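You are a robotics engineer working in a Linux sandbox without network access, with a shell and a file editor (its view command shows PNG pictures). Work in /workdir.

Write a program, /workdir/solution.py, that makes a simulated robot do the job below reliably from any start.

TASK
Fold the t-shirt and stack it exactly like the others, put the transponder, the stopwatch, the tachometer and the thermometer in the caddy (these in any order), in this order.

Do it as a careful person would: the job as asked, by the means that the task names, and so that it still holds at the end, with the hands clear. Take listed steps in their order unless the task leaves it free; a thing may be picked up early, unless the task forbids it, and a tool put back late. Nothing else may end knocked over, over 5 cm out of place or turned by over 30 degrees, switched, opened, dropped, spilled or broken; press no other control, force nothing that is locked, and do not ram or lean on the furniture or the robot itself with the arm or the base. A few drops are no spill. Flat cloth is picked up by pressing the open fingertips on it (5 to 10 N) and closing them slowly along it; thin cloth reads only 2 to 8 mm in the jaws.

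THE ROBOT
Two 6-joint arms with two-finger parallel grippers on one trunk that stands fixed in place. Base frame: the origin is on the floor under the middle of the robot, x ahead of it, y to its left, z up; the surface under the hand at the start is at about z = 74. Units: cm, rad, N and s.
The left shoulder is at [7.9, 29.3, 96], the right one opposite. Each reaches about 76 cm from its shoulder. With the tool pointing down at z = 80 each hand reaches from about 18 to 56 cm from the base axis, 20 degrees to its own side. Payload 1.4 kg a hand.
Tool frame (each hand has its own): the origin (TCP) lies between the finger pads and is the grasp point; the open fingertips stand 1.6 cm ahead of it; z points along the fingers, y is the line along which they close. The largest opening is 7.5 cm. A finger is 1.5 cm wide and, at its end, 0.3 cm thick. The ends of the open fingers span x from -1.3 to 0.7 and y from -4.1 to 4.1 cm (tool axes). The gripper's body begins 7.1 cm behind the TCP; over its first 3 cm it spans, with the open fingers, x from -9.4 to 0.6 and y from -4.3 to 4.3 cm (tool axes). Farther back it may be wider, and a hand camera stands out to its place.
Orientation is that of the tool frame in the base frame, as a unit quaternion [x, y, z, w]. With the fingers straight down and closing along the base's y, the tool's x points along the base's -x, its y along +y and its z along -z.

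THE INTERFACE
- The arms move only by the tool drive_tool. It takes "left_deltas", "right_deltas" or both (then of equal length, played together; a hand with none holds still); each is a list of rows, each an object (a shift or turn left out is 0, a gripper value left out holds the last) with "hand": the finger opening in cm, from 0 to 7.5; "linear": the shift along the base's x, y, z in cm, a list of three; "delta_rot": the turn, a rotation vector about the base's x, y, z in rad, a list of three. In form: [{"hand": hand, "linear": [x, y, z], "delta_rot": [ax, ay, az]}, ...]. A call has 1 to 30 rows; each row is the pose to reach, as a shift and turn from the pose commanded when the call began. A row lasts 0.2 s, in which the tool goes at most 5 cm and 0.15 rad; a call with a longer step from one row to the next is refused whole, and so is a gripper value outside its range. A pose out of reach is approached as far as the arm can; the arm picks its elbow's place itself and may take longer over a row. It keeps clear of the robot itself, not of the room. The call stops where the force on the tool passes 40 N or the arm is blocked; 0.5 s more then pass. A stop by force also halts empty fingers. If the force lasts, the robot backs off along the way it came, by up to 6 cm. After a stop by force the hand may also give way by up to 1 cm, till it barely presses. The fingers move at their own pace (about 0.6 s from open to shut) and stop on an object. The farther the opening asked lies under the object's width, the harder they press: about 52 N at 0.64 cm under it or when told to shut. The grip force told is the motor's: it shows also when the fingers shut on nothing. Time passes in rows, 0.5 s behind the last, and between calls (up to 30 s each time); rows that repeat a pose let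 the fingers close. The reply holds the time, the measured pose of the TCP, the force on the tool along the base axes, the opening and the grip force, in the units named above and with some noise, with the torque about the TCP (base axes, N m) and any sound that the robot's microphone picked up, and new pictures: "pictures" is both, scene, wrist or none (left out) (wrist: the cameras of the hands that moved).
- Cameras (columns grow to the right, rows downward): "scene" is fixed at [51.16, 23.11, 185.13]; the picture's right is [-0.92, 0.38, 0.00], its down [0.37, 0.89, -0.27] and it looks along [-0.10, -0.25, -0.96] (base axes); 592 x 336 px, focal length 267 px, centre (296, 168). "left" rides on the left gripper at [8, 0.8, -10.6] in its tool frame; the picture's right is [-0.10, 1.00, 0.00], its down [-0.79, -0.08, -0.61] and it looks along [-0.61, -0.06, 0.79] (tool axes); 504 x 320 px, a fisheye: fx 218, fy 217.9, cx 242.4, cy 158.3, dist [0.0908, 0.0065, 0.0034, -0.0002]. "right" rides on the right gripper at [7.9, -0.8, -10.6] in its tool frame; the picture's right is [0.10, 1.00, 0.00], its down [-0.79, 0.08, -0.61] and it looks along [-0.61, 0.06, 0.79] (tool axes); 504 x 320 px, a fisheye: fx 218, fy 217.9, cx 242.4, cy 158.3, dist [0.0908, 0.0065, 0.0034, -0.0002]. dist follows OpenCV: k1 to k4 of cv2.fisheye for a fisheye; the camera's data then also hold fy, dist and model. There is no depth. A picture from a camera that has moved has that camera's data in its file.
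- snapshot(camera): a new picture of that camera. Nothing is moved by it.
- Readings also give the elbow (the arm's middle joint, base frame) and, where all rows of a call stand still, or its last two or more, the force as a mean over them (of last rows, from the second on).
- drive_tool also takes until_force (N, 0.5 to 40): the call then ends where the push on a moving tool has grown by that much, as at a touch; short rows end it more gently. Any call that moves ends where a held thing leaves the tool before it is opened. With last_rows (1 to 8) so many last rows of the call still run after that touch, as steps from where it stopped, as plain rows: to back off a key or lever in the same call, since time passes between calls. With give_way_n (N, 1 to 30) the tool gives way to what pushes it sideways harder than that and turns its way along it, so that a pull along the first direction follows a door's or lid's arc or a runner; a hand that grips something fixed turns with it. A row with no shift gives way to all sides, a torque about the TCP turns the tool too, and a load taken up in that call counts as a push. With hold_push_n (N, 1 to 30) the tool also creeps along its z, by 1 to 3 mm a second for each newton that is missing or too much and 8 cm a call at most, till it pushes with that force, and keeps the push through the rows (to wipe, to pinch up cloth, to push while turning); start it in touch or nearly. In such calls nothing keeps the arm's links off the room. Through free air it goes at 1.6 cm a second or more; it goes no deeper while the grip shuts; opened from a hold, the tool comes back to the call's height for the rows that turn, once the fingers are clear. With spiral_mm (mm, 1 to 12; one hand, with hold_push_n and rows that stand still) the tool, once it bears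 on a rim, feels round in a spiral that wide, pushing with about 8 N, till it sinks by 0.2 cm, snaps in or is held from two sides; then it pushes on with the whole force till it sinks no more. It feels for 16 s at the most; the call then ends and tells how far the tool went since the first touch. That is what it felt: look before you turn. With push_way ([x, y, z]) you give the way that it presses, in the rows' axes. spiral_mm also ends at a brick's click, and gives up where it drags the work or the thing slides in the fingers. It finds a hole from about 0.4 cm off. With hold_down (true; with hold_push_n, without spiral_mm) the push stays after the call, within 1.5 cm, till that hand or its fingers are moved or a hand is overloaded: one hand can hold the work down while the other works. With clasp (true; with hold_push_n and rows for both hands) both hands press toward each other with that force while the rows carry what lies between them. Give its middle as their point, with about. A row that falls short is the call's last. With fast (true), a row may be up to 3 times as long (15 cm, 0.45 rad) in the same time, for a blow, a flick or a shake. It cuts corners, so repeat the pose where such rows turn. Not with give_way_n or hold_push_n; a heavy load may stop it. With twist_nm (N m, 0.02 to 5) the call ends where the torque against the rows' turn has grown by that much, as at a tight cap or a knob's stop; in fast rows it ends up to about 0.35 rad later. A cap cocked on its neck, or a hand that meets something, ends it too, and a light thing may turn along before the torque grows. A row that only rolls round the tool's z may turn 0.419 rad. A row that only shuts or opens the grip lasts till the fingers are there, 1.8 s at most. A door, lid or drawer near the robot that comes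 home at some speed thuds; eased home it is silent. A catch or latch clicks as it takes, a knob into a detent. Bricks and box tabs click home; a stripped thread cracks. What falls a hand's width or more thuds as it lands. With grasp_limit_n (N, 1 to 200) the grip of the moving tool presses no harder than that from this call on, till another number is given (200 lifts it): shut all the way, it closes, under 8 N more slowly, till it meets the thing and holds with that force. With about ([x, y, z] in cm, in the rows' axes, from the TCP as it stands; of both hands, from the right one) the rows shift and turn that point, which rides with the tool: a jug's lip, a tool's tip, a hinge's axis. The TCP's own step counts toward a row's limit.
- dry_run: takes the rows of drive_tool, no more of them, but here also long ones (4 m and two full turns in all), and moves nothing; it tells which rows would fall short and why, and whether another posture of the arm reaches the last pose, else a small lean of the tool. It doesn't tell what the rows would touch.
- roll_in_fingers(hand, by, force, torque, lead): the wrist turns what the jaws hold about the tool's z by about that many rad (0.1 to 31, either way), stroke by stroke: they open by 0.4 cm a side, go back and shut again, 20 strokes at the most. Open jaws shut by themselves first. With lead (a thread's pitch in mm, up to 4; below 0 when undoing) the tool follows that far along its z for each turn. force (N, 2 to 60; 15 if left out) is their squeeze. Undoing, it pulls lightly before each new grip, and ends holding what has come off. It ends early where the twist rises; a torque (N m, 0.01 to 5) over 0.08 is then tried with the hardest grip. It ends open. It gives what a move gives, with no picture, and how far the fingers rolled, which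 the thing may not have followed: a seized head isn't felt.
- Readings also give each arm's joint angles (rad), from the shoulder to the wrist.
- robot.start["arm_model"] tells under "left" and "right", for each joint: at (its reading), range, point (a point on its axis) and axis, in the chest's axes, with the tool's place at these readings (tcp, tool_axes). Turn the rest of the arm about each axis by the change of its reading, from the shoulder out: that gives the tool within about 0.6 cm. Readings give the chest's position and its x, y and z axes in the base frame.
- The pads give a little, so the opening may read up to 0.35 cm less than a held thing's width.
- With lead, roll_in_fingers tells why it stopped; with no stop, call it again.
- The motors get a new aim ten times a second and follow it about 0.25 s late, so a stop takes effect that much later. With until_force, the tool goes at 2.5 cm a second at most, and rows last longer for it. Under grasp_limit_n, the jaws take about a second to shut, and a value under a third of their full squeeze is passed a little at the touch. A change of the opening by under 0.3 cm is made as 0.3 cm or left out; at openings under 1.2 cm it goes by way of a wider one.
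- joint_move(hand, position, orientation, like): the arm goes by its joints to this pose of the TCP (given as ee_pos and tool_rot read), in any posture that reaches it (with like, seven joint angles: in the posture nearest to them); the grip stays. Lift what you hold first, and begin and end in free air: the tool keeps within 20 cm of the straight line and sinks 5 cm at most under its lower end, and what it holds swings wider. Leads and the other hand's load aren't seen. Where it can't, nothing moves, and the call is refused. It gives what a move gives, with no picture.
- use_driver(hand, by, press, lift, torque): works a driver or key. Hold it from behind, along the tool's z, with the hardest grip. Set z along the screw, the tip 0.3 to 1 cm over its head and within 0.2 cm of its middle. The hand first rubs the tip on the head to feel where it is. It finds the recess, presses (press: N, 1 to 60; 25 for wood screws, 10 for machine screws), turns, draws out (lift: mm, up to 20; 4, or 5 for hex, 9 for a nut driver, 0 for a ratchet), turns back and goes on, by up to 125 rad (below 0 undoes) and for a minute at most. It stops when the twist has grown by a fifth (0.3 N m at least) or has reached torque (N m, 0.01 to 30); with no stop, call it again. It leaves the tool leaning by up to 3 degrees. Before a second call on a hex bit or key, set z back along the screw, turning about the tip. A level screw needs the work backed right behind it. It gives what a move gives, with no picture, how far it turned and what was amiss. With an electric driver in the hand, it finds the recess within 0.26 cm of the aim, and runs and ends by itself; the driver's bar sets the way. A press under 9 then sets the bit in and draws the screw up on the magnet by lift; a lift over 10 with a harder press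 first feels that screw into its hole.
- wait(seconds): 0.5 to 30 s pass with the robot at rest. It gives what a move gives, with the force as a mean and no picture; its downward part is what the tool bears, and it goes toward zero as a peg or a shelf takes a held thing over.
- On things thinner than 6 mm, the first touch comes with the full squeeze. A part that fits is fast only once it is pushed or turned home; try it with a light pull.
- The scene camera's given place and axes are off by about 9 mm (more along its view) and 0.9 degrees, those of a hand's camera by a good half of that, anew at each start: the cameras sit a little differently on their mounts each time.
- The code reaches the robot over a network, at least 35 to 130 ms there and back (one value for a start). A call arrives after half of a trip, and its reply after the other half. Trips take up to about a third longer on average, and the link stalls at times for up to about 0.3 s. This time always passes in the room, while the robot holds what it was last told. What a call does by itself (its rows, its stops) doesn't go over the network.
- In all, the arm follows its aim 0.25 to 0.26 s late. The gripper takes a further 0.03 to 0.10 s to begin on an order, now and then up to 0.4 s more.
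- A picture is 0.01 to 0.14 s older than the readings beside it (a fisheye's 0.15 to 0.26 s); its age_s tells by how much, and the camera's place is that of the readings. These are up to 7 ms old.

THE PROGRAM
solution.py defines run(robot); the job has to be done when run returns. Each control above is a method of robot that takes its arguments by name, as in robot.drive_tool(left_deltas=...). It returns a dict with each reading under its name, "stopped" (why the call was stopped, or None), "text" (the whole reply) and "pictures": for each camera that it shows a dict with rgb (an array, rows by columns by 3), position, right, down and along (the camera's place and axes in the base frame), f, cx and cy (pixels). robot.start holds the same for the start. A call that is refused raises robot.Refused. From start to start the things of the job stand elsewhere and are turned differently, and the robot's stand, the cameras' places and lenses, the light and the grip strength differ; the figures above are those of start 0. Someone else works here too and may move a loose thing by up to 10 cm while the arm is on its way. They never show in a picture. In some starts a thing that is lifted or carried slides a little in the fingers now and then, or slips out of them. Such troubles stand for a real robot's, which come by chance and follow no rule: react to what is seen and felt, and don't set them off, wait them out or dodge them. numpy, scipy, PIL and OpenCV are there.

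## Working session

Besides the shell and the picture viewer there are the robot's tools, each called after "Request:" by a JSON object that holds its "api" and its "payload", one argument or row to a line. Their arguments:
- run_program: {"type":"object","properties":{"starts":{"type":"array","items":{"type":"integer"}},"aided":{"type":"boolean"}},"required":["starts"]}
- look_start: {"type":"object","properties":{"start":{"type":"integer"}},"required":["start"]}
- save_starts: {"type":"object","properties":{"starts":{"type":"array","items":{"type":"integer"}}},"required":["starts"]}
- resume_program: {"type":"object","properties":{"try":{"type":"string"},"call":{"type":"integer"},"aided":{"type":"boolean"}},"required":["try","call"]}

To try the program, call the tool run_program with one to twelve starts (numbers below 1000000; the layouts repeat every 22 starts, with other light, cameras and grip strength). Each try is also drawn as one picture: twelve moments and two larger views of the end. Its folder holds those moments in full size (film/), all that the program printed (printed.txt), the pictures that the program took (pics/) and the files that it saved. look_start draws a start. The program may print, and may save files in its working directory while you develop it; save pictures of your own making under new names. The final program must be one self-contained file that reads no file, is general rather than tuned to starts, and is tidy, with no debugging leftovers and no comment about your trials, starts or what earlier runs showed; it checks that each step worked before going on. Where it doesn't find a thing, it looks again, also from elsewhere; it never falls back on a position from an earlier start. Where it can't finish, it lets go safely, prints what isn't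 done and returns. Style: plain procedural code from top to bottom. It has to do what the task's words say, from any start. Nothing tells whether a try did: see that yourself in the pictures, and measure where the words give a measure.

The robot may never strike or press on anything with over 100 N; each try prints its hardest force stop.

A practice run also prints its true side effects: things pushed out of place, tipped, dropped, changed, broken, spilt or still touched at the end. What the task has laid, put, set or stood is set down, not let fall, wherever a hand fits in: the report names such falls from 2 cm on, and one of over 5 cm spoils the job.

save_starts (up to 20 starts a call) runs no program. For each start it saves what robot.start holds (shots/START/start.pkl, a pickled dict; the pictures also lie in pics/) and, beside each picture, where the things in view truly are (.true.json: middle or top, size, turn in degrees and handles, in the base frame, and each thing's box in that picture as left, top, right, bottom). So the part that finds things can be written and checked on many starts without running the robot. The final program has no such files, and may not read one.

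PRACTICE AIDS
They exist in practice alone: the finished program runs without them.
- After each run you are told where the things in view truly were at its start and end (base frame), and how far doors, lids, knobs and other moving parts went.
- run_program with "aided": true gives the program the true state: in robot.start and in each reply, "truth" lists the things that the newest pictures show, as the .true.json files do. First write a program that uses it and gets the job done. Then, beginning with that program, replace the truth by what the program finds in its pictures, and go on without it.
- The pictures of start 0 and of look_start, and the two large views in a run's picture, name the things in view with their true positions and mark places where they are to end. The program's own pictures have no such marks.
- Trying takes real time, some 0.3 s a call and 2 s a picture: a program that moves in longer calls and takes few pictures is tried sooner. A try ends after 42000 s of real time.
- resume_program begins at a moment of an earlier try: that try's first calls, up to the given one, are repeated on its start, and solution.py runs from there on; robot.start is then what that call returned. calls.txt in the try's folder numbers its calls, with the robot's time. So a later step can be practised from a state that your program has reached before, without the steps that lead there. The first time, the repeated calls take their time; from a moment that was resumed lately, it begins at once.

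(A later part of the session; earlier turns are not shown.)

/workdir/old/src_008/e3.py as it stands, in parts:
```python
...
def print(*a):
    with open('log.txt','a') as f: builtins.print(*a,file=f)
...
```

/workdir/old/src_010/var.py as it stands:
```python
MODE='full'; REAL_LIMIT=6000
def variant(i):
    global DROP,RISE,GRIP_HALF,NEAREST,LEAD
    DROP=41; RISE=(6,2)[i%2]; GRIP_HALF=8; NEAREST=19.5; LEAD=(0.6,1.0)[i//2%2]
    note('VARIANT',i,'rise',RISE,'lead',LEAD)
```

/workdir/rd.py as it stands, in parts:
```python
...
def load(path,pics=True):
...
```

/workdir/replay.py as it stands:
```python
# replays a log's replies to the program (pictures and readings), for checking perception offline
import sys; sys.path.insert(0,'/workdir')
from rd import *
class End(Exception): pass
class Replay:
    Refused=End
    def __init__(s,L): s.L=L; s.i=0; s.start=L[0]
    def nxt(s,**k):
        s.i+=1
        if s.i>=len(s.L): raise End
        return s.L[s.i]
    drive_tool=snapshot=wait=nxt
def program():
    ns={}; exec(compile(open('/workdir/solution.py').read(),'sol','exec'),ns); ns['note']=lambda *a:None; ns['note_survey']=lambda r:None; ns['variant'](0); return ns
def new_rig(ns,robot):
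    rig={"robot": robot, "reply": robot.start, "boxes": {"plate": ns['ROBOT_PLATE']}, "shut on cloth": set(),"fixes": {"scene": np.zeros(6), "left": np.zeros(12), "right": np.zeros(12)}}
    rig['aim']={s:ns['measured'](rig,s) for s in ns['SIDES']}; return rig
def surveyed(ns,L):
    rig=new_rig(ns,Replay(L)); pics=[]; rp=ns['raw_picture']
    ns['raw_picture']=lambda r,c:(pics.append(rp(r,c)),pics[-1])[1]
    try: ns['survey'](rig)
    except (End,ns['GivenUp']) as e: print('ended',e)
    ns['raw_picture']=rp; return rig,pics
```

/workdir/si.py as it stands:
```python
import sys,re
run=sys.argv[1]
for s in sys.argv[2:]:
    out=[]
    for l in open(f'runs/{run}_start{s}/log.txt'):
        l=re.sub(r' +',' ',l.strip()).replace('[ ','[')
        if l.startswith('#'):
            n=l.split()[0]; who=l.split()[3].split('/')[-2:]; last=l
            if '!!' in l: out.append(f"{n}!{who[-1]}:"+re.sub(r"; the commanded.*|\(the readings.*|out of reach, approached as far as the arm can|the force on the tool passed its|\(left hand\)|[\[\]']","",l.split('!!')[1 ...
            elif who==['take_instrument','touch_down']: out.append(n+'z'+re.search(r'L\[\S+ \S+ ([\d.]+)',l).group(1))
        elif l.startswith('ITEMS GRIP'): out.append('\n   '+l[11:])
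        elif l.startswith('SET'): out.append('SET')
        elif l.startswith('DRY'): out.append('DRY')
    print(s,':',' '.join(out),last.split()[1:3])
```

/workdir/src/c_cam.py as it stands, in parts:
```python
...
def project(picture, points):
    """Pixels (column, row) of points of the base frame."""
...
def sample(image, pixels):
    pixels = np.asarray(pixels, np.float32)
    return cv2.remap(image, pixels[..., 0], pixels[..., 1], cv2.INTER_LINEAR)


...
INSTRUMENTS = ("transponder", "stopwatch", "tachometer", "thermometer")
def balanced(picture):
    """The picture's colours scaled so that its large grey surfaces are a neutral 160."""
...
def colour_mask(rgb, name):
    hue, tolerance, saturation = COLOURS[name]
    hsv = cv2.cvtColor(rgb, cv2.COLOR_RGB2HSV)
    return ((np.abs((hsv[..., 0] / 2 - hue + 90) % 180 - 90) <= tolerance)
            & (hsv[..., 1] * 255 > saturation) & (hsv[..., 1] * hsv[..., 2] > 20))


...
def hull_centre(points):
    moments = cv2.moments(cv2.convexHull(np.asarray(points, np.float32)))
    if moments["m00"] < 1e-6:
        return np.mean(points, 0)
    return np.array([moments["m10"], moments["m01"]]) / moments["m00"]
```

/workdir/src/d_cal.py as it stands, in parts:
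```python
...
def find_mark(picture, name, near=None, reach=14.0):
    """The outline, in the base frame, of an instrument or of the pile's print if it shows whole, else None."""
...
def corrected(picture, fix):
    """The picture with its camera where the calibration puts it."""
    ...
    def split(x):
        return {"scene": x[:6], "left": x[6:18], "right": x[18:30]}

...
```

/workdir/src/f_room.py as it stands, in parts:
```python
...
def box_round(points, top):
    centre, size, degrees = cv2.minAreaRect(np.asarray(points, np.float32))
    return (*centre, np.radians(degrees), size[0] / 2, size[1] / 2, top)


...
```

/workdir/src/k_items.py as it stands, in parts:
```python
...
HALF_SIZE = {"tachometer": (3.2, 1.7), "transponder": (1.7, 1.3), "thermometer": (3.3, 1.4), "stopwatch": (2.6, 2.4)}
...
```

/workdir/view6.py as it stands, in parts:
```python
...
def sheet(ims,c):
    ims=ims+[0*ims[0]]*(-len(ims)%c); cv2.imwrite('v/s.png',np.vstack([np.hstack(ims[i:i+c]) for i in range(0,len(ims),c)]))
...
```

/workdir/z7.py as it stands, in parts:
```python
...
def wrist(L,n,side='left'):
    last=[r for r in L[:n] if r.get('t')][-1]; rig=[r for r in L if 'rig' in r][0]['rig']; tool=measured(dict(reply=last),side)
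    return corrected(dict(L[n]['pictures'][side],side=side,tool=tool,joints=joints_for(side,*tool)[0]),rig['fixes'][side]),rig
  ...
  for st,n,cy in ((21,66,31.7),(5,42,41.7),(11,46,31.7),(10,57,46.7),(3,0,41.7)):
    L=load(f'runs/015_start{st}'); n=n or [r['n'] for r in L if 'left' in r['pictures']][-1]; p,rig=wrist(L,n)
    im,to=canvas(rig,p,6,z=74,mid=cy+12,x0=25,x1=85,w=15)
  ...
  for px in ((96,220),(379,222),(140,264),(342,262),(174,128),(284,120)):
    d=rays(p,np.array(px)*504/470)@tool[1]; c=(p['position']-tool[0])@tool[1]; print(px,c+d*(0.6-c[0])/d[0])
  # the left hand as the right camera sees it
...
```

View /workdir/v/s.png

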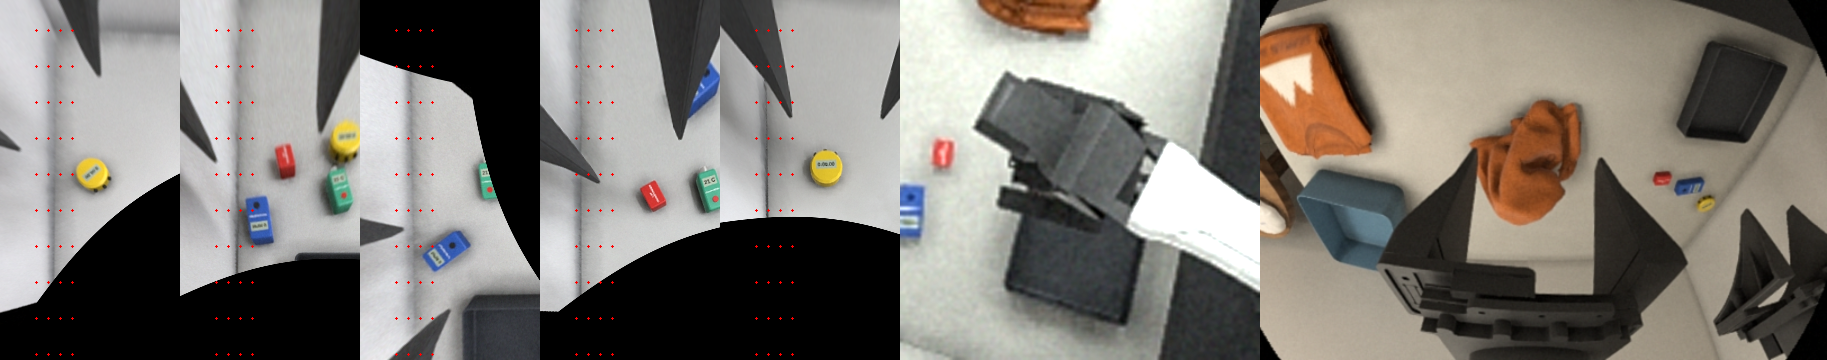

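```bash
cd /workdir && python3 si.py 015 9 | cut -c1-200; grep -E "^ITEMS [a-z]" runs/015_start9/log.txt | sed 's/  */ /g' | cut -c1-190 | sed -n '4,9p'; cat > z8.py <<'E'
from z7 import *
import glob
D=[]
for d in glob.glob('runs/015_start*'):
    L=load(d); rig=[r for r in L if 'rig' in r][0]['rig']
    for r in L[15:]:
        if r['pictures']:
            p=wrist(L,r['n'])[0] if 'left' in r['pictures'] else corrected(r['pictures']['scene'],rig['fixes']['scene'])
            D.append((int(d.split('start')[1]),r['n'],r['who'],p,{x['name']:x for x in r['truth']}))
pickle.dump(D,open('v/items.pkl','wb')); print(len(D))
E
timeout 500 python3 z8.py; cat > z9.py <<'E'
from view6 import *
D=pickle.load(open('v/items.pkl','rb')); ims=[]; seen=set(); tot=0;bad=0
for st,n,who,p,T in D:
    for name in INSTRUMENTS:
        if name not in T: continue
        c=np.array(T[name]['centre']); px=project(p,c); h,w=p['rgb'].shape[:2]
        if 'side' in p and not(150<px[0]<340 and 45<px[1]<125): continue
        key=(st,name,'side' in p,tuple((c/3).round()))
        if key in seen: continue
        seen.add(key); o=find_mark(p,name); tot+=1
        if o is None or max(box_round(o,0)[3:5])<HALF_SIZE[name][0]-0.7 or np.linalg.norm(hull_centre(o)-c[:2])>1.7:
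            bad+=1; k=0.9 if 'side' in p else 0.3; G=px+k*np.stack(np.meshgrid(np.arange(-55,55),np.arange(-55,55)),-1)
            im=np.clip(sample(balanced(p),G)[...,::-1]*1.4,0,255).astype(np.uint8).copy(); m=sample(colour_mask(balanced(p),name).astype(np.float32),G)
            cv2.putText(im,f"{st}:{n}{'X' if o is None else ''}",(2,12),0,0.4,(255,0,255)); ims.append(np.hstack([im,np.dstack([m*255]*3).astype(np.uint8)]))
print(tot,bad); sheet(ims[:32],8)
E
timeout 500 python3 z9.py
```

```text
9 : 
   [0.42, 0.19, -0.89] 0.0 the[64. 34.6]e[2.2 0.6]a-0t0 #20z76.1 SET 
   [-0.32, 0.46, -0.83] 0.0 tac[43.2 54.3]e[-0.6 0.8]a-0t0 #33z76.4 SET 
   [0.0, 0.0, -1.0] -3.14 sto[43.1 45.6]e[-0.3 0.1]a9t0 #44z75.7 
   [0.11, 0.04, -0.99] -1.57 tra[47.9 36. ]e[0.1 0. ]a-2t0 #52z75.7 SET 
   [0.12, 0.02, -0.99] 0.0 the[54.4 39. ]e[1.6 0.4]a-0t0 #63z75.7 SET 
   [0.07, 0.56, -0.83] -1.57 sto[38.2 54.6]e[-0.7 0.3]a-0t0 #82z76.1 SET 
   [0.22, 0.09, -0.97] 0.0 tac[54.1 49.3]e[1.3 0.9]a-1t0 #93z75.8 #95!take_instrument: stopped in row 4 : the held thing left the tool 
   [-0.12, 0.2, -0.97] 0.0 sto[41.2 50.5]e[-0.3 0.3]a-1t0 #106z75.9 #110!touch_down: stopped in row 7 :  limit at 45 N  #112!touch_down: stopped in row 6 :  limit at 45 N  #114!touch_down: stopped in 
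   [0.11, 0.05, -0.99] 0.0 tac[53.6 49.1]e[0.4 0.7]a0t0 #123z75.7 SET ['t=None', 'real=694']
ITEMS sto[43.4 45.2]e[-0. -0.3]a9t0 tac[52.9 48. ]e[ 0.1 -0.4]a1t0 the[53.1 38.3]e[ 0.3 -0.3]a0t0 tra[47.8 35.6]e[ 0. -0.4]a4t0 cad[28.3 41.7]e[ 0.1 -0. ]a-0t0
ITEMS sto[38.9 54. ]e[ 0. -0.3]a7t0 tac[52.9 48. ]e[ 0.1 -0.4]a1t0 the[53.1 38.3]e[ 0.3 -0.3]a0t0 tra[47.8 35.6]e[ 0. -0.4]a4t0 cad[28.3 41.7]e[0.1 0. ]a-0t0
ITEMS sto[38.9 54. ]e[ 0. -0.3]a7t0 tac[52.9 48. ]e[ 0.1 -0.4]a1t0 the[53.1 38.3]e[ 0.3 -0.3]a0t0 tra[24.6 37.5]e[-0.2 -0. ]a-1t0 cad[28.3 41.7]e[0.1 0. ]a-0t0
ITEMS sto[38.9 54. ]e[ 0. -0.3]a7t0 tac[52.9 48. ]e[ 0.1 -0.4]a1t0 the[33. 43.8]e[0.1 0.3]a1t0 tra[18.3 38.3]e[-0.1 0.1]a2t0 cad[26.2 42.4]e[ 4.5 -0. ]a-0t0
ITEMS sto[39. 54.]e[ 0.1 -0.3]a7t0 tac[52.9 48. ]e[ 0.1 -0.4]a0t0 the[33. 43.8]e[0.1 0.3]a1t0 tra[18.3 38.3]e[-0.1 0.1]a2t0 cad[26.1 42.3]e[ 4.4 -0.1]a-0t0
ITEMS sto[41.6 50. ]e[ 0.1 -0.2]a2t0 tac[52.9 48. ]e[ 0.1 -0.4]a1t0 the[33. 43.8]e[0.1 0.3]a1t0 tra[18.3 38.3]e[-0.1 0.1]a2t0 cad[26.1 42.4]e[ 4.4 -0. ]a-0t0
326
186 27
```

View /workdir/v/s.png

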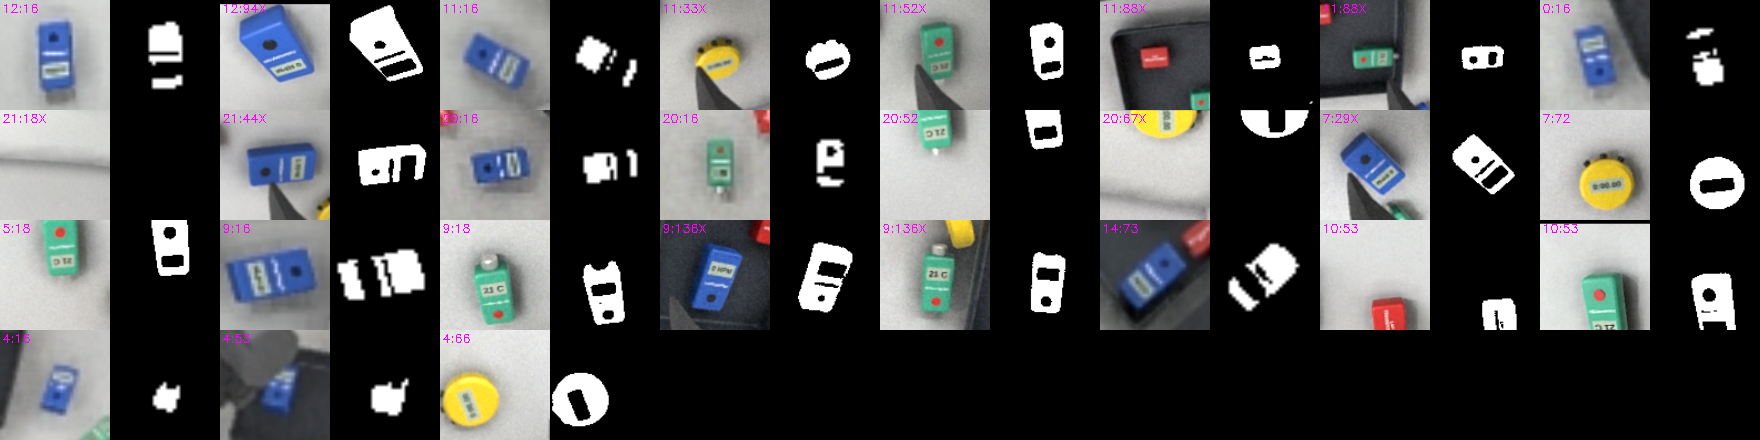

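```bash
cd /workdir && cat > z10.py <<'E'
from view6 import *
D=pickle.load(open('v/items.pkl','rb')); ims=[]
for st,n,who,p,T in D:
    if (st,n) in ((20,52),(20,67),(5,18),(9,18),(10,53),(4,66),(21,18),(5,29),(7,72),(5,73)):
        L=load(f'runs/015_start{st}'); raw=L[n]['pictures']['left']; pos,ax=p['tool']
        print(st,n,'cam',(raw['position']-pos)@ax,(raw['along']@ax).round(2).tolist(),raw.get('age_s'),'q',p['joints'].round(2).tolist(),'rows',len(L[n-1]['args']['left_deltas']),round(L[n-1]['t']-[r for r in L[:n-1] if r.get('t')][-1]['t'],1))
        im=p['rgb'][...,::-1].copy()
        for name in INSTRUMENTS:
            if name in T: cv2.putText(im,'.'+name[:2],tuple(project(p,T[name]['centre']).astype(int).tolist()),0,0.5,(255,0,255)); cv2.circle(im,tuple(project(raw,T[name]['centre']).astype(int).tolist()),3,(0,255,255))
        cv2.putText(im,f"{st}:{n}",(2,300),0,0.6,(255,0,255)); ims.append(cv2.resize(im,None,fx=.75,fy=.75))
sheet(ims,5)
E
timeout 500 python3 z10.py
```

```text
21 18 cam [  8.1   0.8 -10.3] [-0.6, -0.06, 0.79] 0.248 q [-0.14, 1.25, 0.49, 0.86, 0.21, -0.3] rows 13 4.0
20 52 cam [  8.    0.8 -10.5] [-0.61, -0.06, 0.79] 0.233 q [-0.07, 1.2, 0.53, 1.45, 0.02, 0.05] rows 11 3.5
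20 67 cam [  7.7   0.7 -10.5] [-0.62, -0.06, 0.78] 0.24 q [0.07, 1.2, 0.56, 0.83, 0.22, -0.3] rows 14 4.0
7 72 cam [  8.    0.8 -10.6] [-0.61, -0.06, 0.79] 0.24 q [0.34, 1.17, 0.51, 1.4, 0.0, 0.39] rows 13 3.9
5 18 cam [  8.    0.8 -10.6] [-0.61, -0.06, 0.79] 0.203 q [0.04, 1.24, 0.4, 1.38, 0.09, -0.43] rows 12 3.5
5 29 cam [  8.    0.7 -10.6] [-0.61, -0.06, 0.79] 0.193 q [-0.05, 0.63, 1.52, 1.01, 0.03, 1.2] rows 10 3.2
5 73 cam [  8.    0.7 -10.6] [-0.61, -0.06, 0.79] 0.21 q [0.2, 1.06, 0.72, 1.0, 0.02, 0.03] rows 13 3.6
9 18 cam [  8.    0.8 -10.6] [-0.61, -0.06, 0.79] 0.193 q [0.03, 1.15, 0.58, 1.05, 0.15, -0.26] rows 13 3.8
10 53 cam [  8.    0.7 -10.5] [-0.61, -0.06, 0.79] 0.174 q [0.48, 1.18, 0.43, 1.3, -0.0, -0.07] rows 14 3.7
4 66 cam [  7.9   0.8 -10.3] [-0.61, -0.05, 0.79] 0.239 q [0.2, 1.09, 0.66, 1.35, 0.15, -1.34] rows 17 4.5
```

View /workdir/v/s.png

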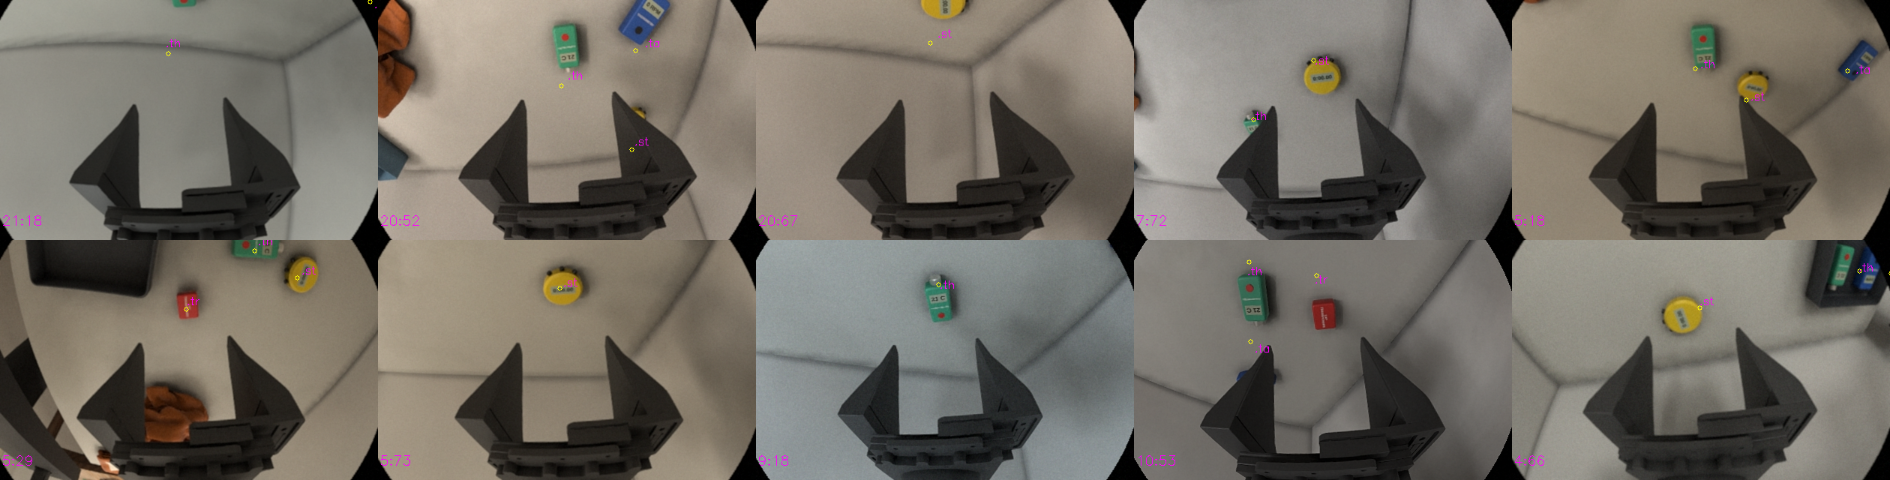

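```bash
cd /workdir; ls; wc -l src/*.py; cat build.sh; cat src/var.py
```

```text
build.sh
cal1.py
cal2.py
cal3.py
cal4.py
cal5.py
cal6.py
ds.py
e1.py
e2.py
ev.py
exp_dry.py
fake.py
fitballs.py
fitballs2.py
g2.py
gapchk.py
lay.py
mont.py
mt.py
old
ortho.py
pics
pinchstat.py
rd.py
replay.py
runs
sheet.py
shots
si.py
solution.py
src
st.py
start0
sub.py
summ.py
sv.py
sv2.py
t4.py
t5.py
t6.py
t7.py
t8.py
tpl.py
v
view1.py
view2.py
view3.py
view4.py
view5.py
view6.py
z1.py
z10.py
z2.py
z3.py
z4.py
z5.py
z6.py
z7.py
z8.py
z9.py
  157 src/a_arm.py
  195 src/b_move.py
  105 src/c_cam.py
  107 src/d_cal.py
   59 src/dbg.py
   90 src/e_shape.py
  141 src/f_room.py
   91 src/g_pinch.py
  197 src/h_spread.py
  119 src/i_fold.py
  166 src/k_items.py
    5 src/var.py
   15 src/z_run.py
 1447 total
cd /workdir; cat src/[a-k]_*.py src/dbg.py src/var.py src/z_run.py > solution.py; python3 -c "import ast;ast.parse(open('solution.py').read())"
MODE='items'; REAL_LIMIT=6000
def variant(i):
    global DROP,RISE,GRIP_HALF,NEAREST,LEAD
    DROP=41; RISE=(6,2)[i%2]; GRIP_HALF=8; NEAREST=19.5; LEAD=(0.6,1.0)[i//2%2]
    note('VARIANT',i,'rise',RISE,'lead',LEAD)
```

```bash
cd /workdir; cat src/a_*.py src/b_*.py
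```

```text
import itertools

import numpy as np
import cv2
from scipy import ndimage, optimize, spatial
from scipy.spatial.transform import Rotation

TABLE = 74.0
SIDES = ("left", "right")
SIGN = {"left": 1.0, "right": -1.0}
OTHER = {"left": "right", "right": "left"}
UP = np.array([0.0, 0.0, 1.0])

# ---------------------------------------------------------------- arm geometry

ARM_BASE = {"left": np.array([6.0, 30.0, 96.0]), "right": np.array([6.0, -30.0, 96.0])}
UPPER_ARM, FOREARM, FOREARM_BEND, WRIST_LINK = 26.4, 25.23, 0.2402, 7.4
TOOL_OFFSET = np.array([4.39, 0.0, 16.64])
JOINT_LOW = np.array([-2.5, -1.53, 0.42, -1.535, -1.53, -2.059])
JOINT_HIGH = np.array([2.5, 2.05, 3.05, 1.535, 1.53, 2.059])
ROLL_LIMIT = 1.96


def unit(v):
    v = np.asarray(v, float)
    return v / max(np.linalg.norm(v), 1e-9)


def turn(vector):
    return cv2.Rodrigues(np.asarray(vector, float))[0]


def arm_chain(side, q):
    """Shoulder, elbow, wrist, wrist centre and TCP, and the tool's axes, for six joint angles."""
    out = np.array([np.cos(q[0]), np.sin(q[0]), 0.0])
    across = np.array([-out[1], out[0], 0.0])
    shoulder = ARM_BASE[side] + 2.0 * out
    elbow = shoulder + UPPER_ARM * (np.sin(q[1]) * out + np.cos(q[1]) * UP)
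    bend = q[1] + q[2] - FOREARM_BEND
    wrist = elbow + FOREARM * (np.sin(bend) * out + np.cos(bend) * UP)
    pitch = q[1] + q[2] + q[3]
    link = np.sin(pitch) * out + np.cos(pitch) * UP
    centre = wrist + WRIST_LINK * link
    z = np.cos(q[4]) * link + np.sin(q[4]) * across
    x, y = np.cos(pitch) * out - np.sin(pitch) * UP, np.cos(q[4]) * across - np.sin(q[4]) * link
    axes = np.array([x, y, z]).T @ turn(q[5] * UP)
    return np.array([shoulder, elbow, wrist, centre, centre + axes @ TOOL_OFFSET]), axes


def joints_for(side, position, axes):
    """Joint angles for a tool pose and their margin to the limits (below 0: out of reach)."""
    centre = position - axes @ TOOL_OFFSET - ARM_BASE[side]
    yaw = np.arctan2(centre[1], centre[0])
    out = np.array([np.cos(yaw), np.sin(yaw), 0.0])
    across = np.array([-out[1], out[0], 0.0])
    z = axes[:, 2]
    pitch = np.arctan2(z @ out, z[2]) % (2 * np.pi)
    r = centre @ out - 2.0 - WRIST_LINK * np.sin(pitch)
    h = centre[2] - WRIST_LINK * np.cos(pitch)
    cosine = (r * r + h * h - UPPER_ARM ** 2 - FOREARM ** 2) / (2 * UPPER_ARM * FOREARM)
    bend = np.arccos(np.clip(cosine, -1, 1)) - 5 * max(cosine - 1, 0)
    lean = np.arctan2(r, h) - np.arctan2(FOREARM * np.sin(bend), UPPER_ARM + FOREARM * np.cos(bend))
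    x = np.cos(pitch) * out - np.sin(pitch) * UP
    roll = np.arctan2(-axes[:, 1] @ x, axes[:, 0] @ x)
    q = np.array([yaw, lean, bend + FOREARM_BEND, pitch - lean - bend - FOREARM_BEND,
                  np.arcsin(np.clip(z @ across, -1, 1)), roll])
    return q, min((q - JOINT_LOW).min(), (JOINT_HIGH - q).min())


def tool_axes(yaw=0.0, tilt=0.0, heading=None):
    """Fingers down, turned by yaw about the vertical, then leaned by tilt toward heading."""
    heading = yaw if heading is None else heading
    lean = turn(tilt * np.array([np.sin(heading), -np.cos(heading), 0.0]))
    return lean @ turn(yaw * UP) @ np.diag([-1.0, 1.0, -1.0])


def bearing(side, point):
    return np.arctan2(point[1] - ARM_BASE[side][1], point[0] - ARM_BASE[side][0])


def wrapped(angle):
    return (angle + np.pi) % (2 * np.pi) - np.pi


def level(angle):
    return np.array([np.cos(angle), np.sin(angle), 0.0])


def angle_of(vector):
    return np.arctan2(vector[1], vector[0])


def leaned(side, position, axes, lean):
    """The tool's axes leaned away from the shoulder and rolled into the wrist's range, and their margin."""
    axes = turn(lean * level(bearing(side, position) - np.pi / 2)) @ axes
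    q, margin = joints_for(side, position, axes)
    for _ in range(3):
        if abs(q[5]) > ROLL_LIMIT + 0.02:
            axes = axes @ turn((np.sign(q[5]) * ROLL_LIMIT - q[5]) * UP)
            q, margin = joints_for(side, position, axes)
    return axes, margin


def within_reach(side, position, axes, margin=0.04):
    """The pose, with the fingers leaned only as far as the arm's reach demands."""
    position = np.asarray(position, float)
    for lean in sorted(0.12 * np.arange(-6, 19), key=abs):
        if leaned(side, position, axes, lean)[1] >= margin:
            for step in np.sign(lean) * np.array([0.06, 0.03, 0.015]) if lean else ():
                if leaned(side, position, axes, lean - step)[1] >= margin:
                    lean -= step
            return position, leaned(side, position, axes, lean)[0]
    return position, axes


def pose_at(side, position, yaw=None, tilt=0.0):
    heading = bearing(side, position)
    return within_reach(side, position, tool_axes(heading if yaw is None else yaw, tilt, heading))


# Balls that cover an arm: link (upper arm, forearm, wrist, hand), place across and along the link, and radius.
BALLS = np.array([(0, 0, 26.6 * t, 5.5) for t in np.linspace(0, 1, 7)]
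                 + [(1, 3.3 - 2 * t, 6.8 + 18.6 * t, 4.2) for t in np.linspace(0, 1, 5)]
                 + [(2, 0, 6.3, 4.2), (2, 6.3, 6.6, 3.5), (3, -0.6, -0.2, 1.6), (3, -2, -5.5, 3.9), (3, -5, -8, 4.6),
                    (3, -4, -13, 3.2), (3, 2.7, -12.9, 1.1), (3, 7.9, -12, 1.9)])
LINKS, RADII = BALLS[:, 0].astype(int), BALLS[:, 3]


def arm_balls(side, pose):
    """Centres of the balls that cover the arm and its hand in this pose."""
    q = joints_for(side, *pose)[0]
    chain = arm_chain(side, q)[0]
    along = np.diff(chain[:4], axis=0) / [[UPPER_ARM], [FOREARM], [WRIST_LINK]]
    across = along @ turn(np.pi / 2 * level(q[0] + np.pi / 2))
    return (np.vstack([chain[:3], pose[0]])[LINKS] + BALLS[:, 1:2] * np.vstack([across, pose[1][:, 0]])[LINKS]
            + BALLS[:, 2:3] * np.vstack([along, pose[1][:, 2]])[LINKS])


def arm_gaps(balls):
    """The distances between the balls of one arm and those of the other."""
    return (spatial.distance.cdist(balls["left"], balls["right"]) - RADII[:, None] - RADII).ravel()


def box_gaps(boxes, points):
    """Distances of points from upright boxes (x, y, angle, half length, half width, top); below 0 inside."""
    boxes, points = np.array(list(boxes)), np.asarray(points)[:, :, None]
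    local = (points[:, 0] - boxes[:, 0] + 1j * (points[:, 1] - boxes[:, 1])) * np.exp(-1j * boxes[:, 2])
    beyond = np.array([np.abs(local.real) - boxes[:, 3], np.abs(local.imag) - boxes[:, 4], points[:, 2] - boxes[:, 5]])
    return (np.linalg.norm(np.maximum(beyond, 0), axis=0) + np.minimum(beyond.max(0), 0)).min(1)


def room_gaps(boxes, balls):
    """The distances of an arm's balls from the boxes, of the hand from the table, and of its camera from the shoulder."""
    return np.hstack([(box_gaps(boxes, balls) - RADII)[6:], (balls[:, 2] - RADII - TABLE)[-4:],
                      np.linalg.norm(balls[-1] - balls[0]) - 7.5])



# ---------------------------------------------------------------- moving

FINGERTIP = np.array([0.2, 0.0, 1.6])
ARM_CLEARANCE, ROOM_CLEARANCE = 3.6, 1.5
JOINT_STIFFNESS = np.repeat([8000.0, 1000.0], 3)
TOUCH_LEVEL = TABLE + 0.3


def measured(rig, side):
    reply = rig["reply"]
    return np.array(reply[side + "_ee_pos"], float), Rotation.from_quat(reply[side + "_tool_rot"]).as_matrix()


def tool_at(side, q):
    chain, axes = arm_chain(side, q)
    return chain[-1], axes


def true_tip(rig, side):
    """Where the fingertips are, with the calibrated errors of the joints allowed for."""
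    return fingertip(tool_at(side, joints_for(side, *measured(rig, side))[0] + rig["fixes"][side][:6]))


def aimed(rig, side, pose, force=0.0):
    """What to command so that the soft arm truly takes this pose and bears down there with that force."""
    q = joints_for(side, *pose)[0]
    heights = np.array([fingertip(tool_at(side, q + step))[2] for step in 0.01 * np.eye(7, 6)])
    give = force * (heights[:6] - heights[6]) / 0.01 / JOINT_STIFFNESS
    return tool_at(side, np.clip(q - rig["fixes"][side][:6] - give, JOINT_LOW + 0.02, JOINT_HIGH - 0.02))


def opening(rig, side):
    return rig["reply"][side + "_finger_gap"]


def turn_between(a, b):
    return Rotation.from_matrix(b @ a.T).as_rotvec()


def leg(start, goals, step):
    """Poses that take the hands together along straight lines, at most step cm at a time."""
    ends = {s: (joints_for(s, *start[s])[0], joints_for(s, *goals[s])[0]) for s in goals}
    track = [goals]
    for _ in range(4):
        worst = max(max(np.linalg.norm(b[s][0] - a[s][0]) / step, np.linalg.norm(turn_between(a[s][1], b[s][1])) / 0.145)
                    for a, b in zip([start] + track, track) for s in goals)
        if worst <= 1 or len(track) > 40:
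            break
        count = min(int(np.ceil(len(track) * worst)), 2 * len(track) + 30)
        track = [{s: within_reach(s, start[s][0] + t * (goals[s][0] - start[s][0]), arm_chain(s, a + t * (b - a))[1], 0.02)
                  for s, (a, b) in ends.items()} for t in np.arange(1, count) / count] + [goals]
    return track


def rows_to(rig, start, poses, caution, split=True):
    """The rows of one short step, with the hands leaned aside where they would meet the robot or a joint would end."""
    balls = {s: arm_balls(s, pose) for s, pose in {**rig["aim"], **poses}.items()}
    if arm_gaps(balls).min() < ARM_CLEARANCE + caution - 1 or any(
            joints_for(s, *poses[s])[1] < 0.01 + 0.03 * caution
            or room_gaps([rig["boxes"]["plate"]], balls[s]).min() < 0.5 + caution for s in poses):
        poses = arranged(rig, {s: (fingertip(poses[s]), poses[s][1]) for s in poses}, start, caution=caution)[0]
    moves = {s: (poses[s][0] - start[s][0], turn_between(start[s][1], poses[s][1])) for s in poses}
    count = int(max(max(np.linalg.norm(shift) / 4.95, np.linalg.norm(spin) / 0.148) for shift, spin in moves.values())) + 1
    rows = [start]
    for t in np.arange(1, count + 1) / count:
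        row = {s: (start[s][0] + t * shift, turn(t * spin) @ start[s][1]) for s, (shift, spin) in moves.items()}
        rows += rows_to(rig, rows[-1], row, caution, False) if split and t < 1 else [row]
    return rows[1:]


def safe_rows(rig, steps, caution):
    """The rows, as poses and finger openings, that lead from the commanded poses through these steps."""
    rows, last = [(rig["aim"], {})], None
    for poses, hands in steps:
        rows += [(row, hands) for row in ([rows[-1][0]] if poses is last else rows_to(rig, rows[-1][0], poses, caution))]
        last = poses
    return rows[1:]


def as_deltas(rig, rows):
    return {s + "_deltas": [dict({"hand": float(hands[s])} if s in hands else {},
                                 linear=(poses[s][0] - rig["aim"][s][0]).tolist(),
                                 delta_rot=turn_between(rig["aim"][s][1], poses[s][1]).tolist())
                            for poses, hands in rows] for s in rows[0][0]}


def stage(poses=None, hands=None, step=4.8, hold=0):
    """One part of a motion: poses to go to, finger openings, cm a row, and rows of rest behind it."""
    return poses or {}, hands or {}, step, hold


def drive(rig, *stages, **options):
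    """Plays the stages one after the other. False if the robot stopped or fell short."""
    now = {s: rig["aim"][s] for s in SIDES if any(s in part[0] or s in part[1] for part in stages)}
    steps, caution = [], 0
    for poses, hands, step, hold in stages:
        for goals in leg(now, poses, step) if poses else []:
            now = {**now, **goals}
            steps.append((now, hands))
        steps += [(now, hands)] * (hold + (not poses))
    rows = safe_rows(rig, steps, caution)
    while rows:
        deltas = as_deltas(rig, rows[:30])
        if caution < 3 and "fall short" in rig["robot"].dry_run(**deltas)["text"]:
            caution += 1.5
            rows = safe_rows(rig, rows, caution)
            continue
        rig["reply"] = reply = rig["robot"].drive_tool(**deltas, **options)
        if reply["stopped"] or "out of reach" in reply["text"]:
            rig["aim"].update({s: measured(rig, s) for s in now})
            rig["aim unsure"] = True
            return False
        rig["aim"].update(rows[:30][-1][0])
        rows = rows[30:]
    return True


def shifted(rig, sides, shift):
    """The commanded poses of these hands, shifted."""
    return {s: within_reach(s, rig["aim"][s][0] + shift, rig["aim"][s][1]) for s in sides}



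def tip_pose(point, axes):
    """The pose that puts the fingertips on this point."""
    return np.asarray(point, float) - axes @ FINGERTIP, axes


def fingertip(pose):
    return pose[0] + pose[1] @ FINGERTIP


def yaw_of(axes):
    return angle_of(axes[:, 1]) - np.pi / 2


def arranged(rig, wishes, seeds=None, even=0.0, caution=0.0):
    """Poses with the fingertips on the wished points, turned as near to the wished axes as reach and room allow.

    With even, both fingertips of a hand are kept at one height. Also gives what the compromise costs."""
    seeds = seeds or {s: within_reach(s, *tip_pose(*wish)) for s, wish in wishes.items()}
    balls, margin = {s: arm_balls(s, rig["aim"][s]) for s in SIDES}, 0.12 + 0.02 * caution

    def poses_at(x):
        return {s: tip_pose(wishes[s][0], turn(spin) @ seeds[s][1]) for s, spin in zip(wishes, x.reshape(-1, 3))}

    def strain(x):
        parts = [0.15 * x]
        for s, pose in poses_at(x).items():
            balls[s], off = arm_balls(s, pose), pose[1] - wishes[s][1]
            q = joints_for(s, *pose)[0]
            parts += [off[:, 1], off[:, 2], 15 * (q - np.clip(q, JOINT_LOW + margin, JOINT_HIGH - margin)),
                      [even * off[2, 1]],
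                      1.5 * np.maximum(ROOM_CLEARANCE + caution - room_gaps(rig["boxes"].values(), balls[s]), 0)]
        return np.concatenate(parts + [1.5 * np.maximum(ARM_CLEARANCE + caution - arm_gaps(balls), 0)])

    best = optimize.least_squares(strain, np.full(3 * len(wishes), 0.05), ftol=0.003, max_nfev=25)
    return poses_at(best.x), best.cost


def way_through(rig, path, step=4.0, hands=None):
    """Stages that take the fingertips through wished points and axes."""
    poses, stages = rig["aim"], []
    for wishes in path:
        poses = arranged(rig, wishes, poses)[0]
        stages.append(stage(poses, hands, step))
    return stages


def glide(rig, path, step=4.0):
    return drive(rig, *way_through(rig, path, step))


def free_way(rig, goals, hands=None, hold=0):
    """Stages that take empty hands to these poses: together if they keep clear so, else one after the other."""
    def clearance(order):
        now, gaps = dict(rig["aim"]), [ARM_CLEARANCE - 0.7]
        for part in order:
            for row in leg(now, part, 4.8):
                now = {**now, **row}
                gaps.append(arm_gaps({s: arm_balls(s, now[s]) for s in SIDES}).min())
        return min(gaps)

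    order = [goals]
    if len(goals) > 1 and clearance(order) < ARM_CLEARANCE - 0.7:
        order = max([order] + [[{s: goals[s]}, {OTHER[s]: goals[OTHER[s]]}] for s in SIDES], key=clearance)
    return [stage(part, hands) for part in order[:-1]] + [stage(order[-1], hands, hold=hold)]



def withdraw(rig, goals, hands=None):
    """Takes the empty hands to poses in free air; after a stop, their readings there tell what is commanded."""
    if drive(rig, *free_way(rig, goals, hands)) and rig.pop("aim unsure", False):
        rig["aim"] = {s: measured(rig, s) for s in SIDES}
```

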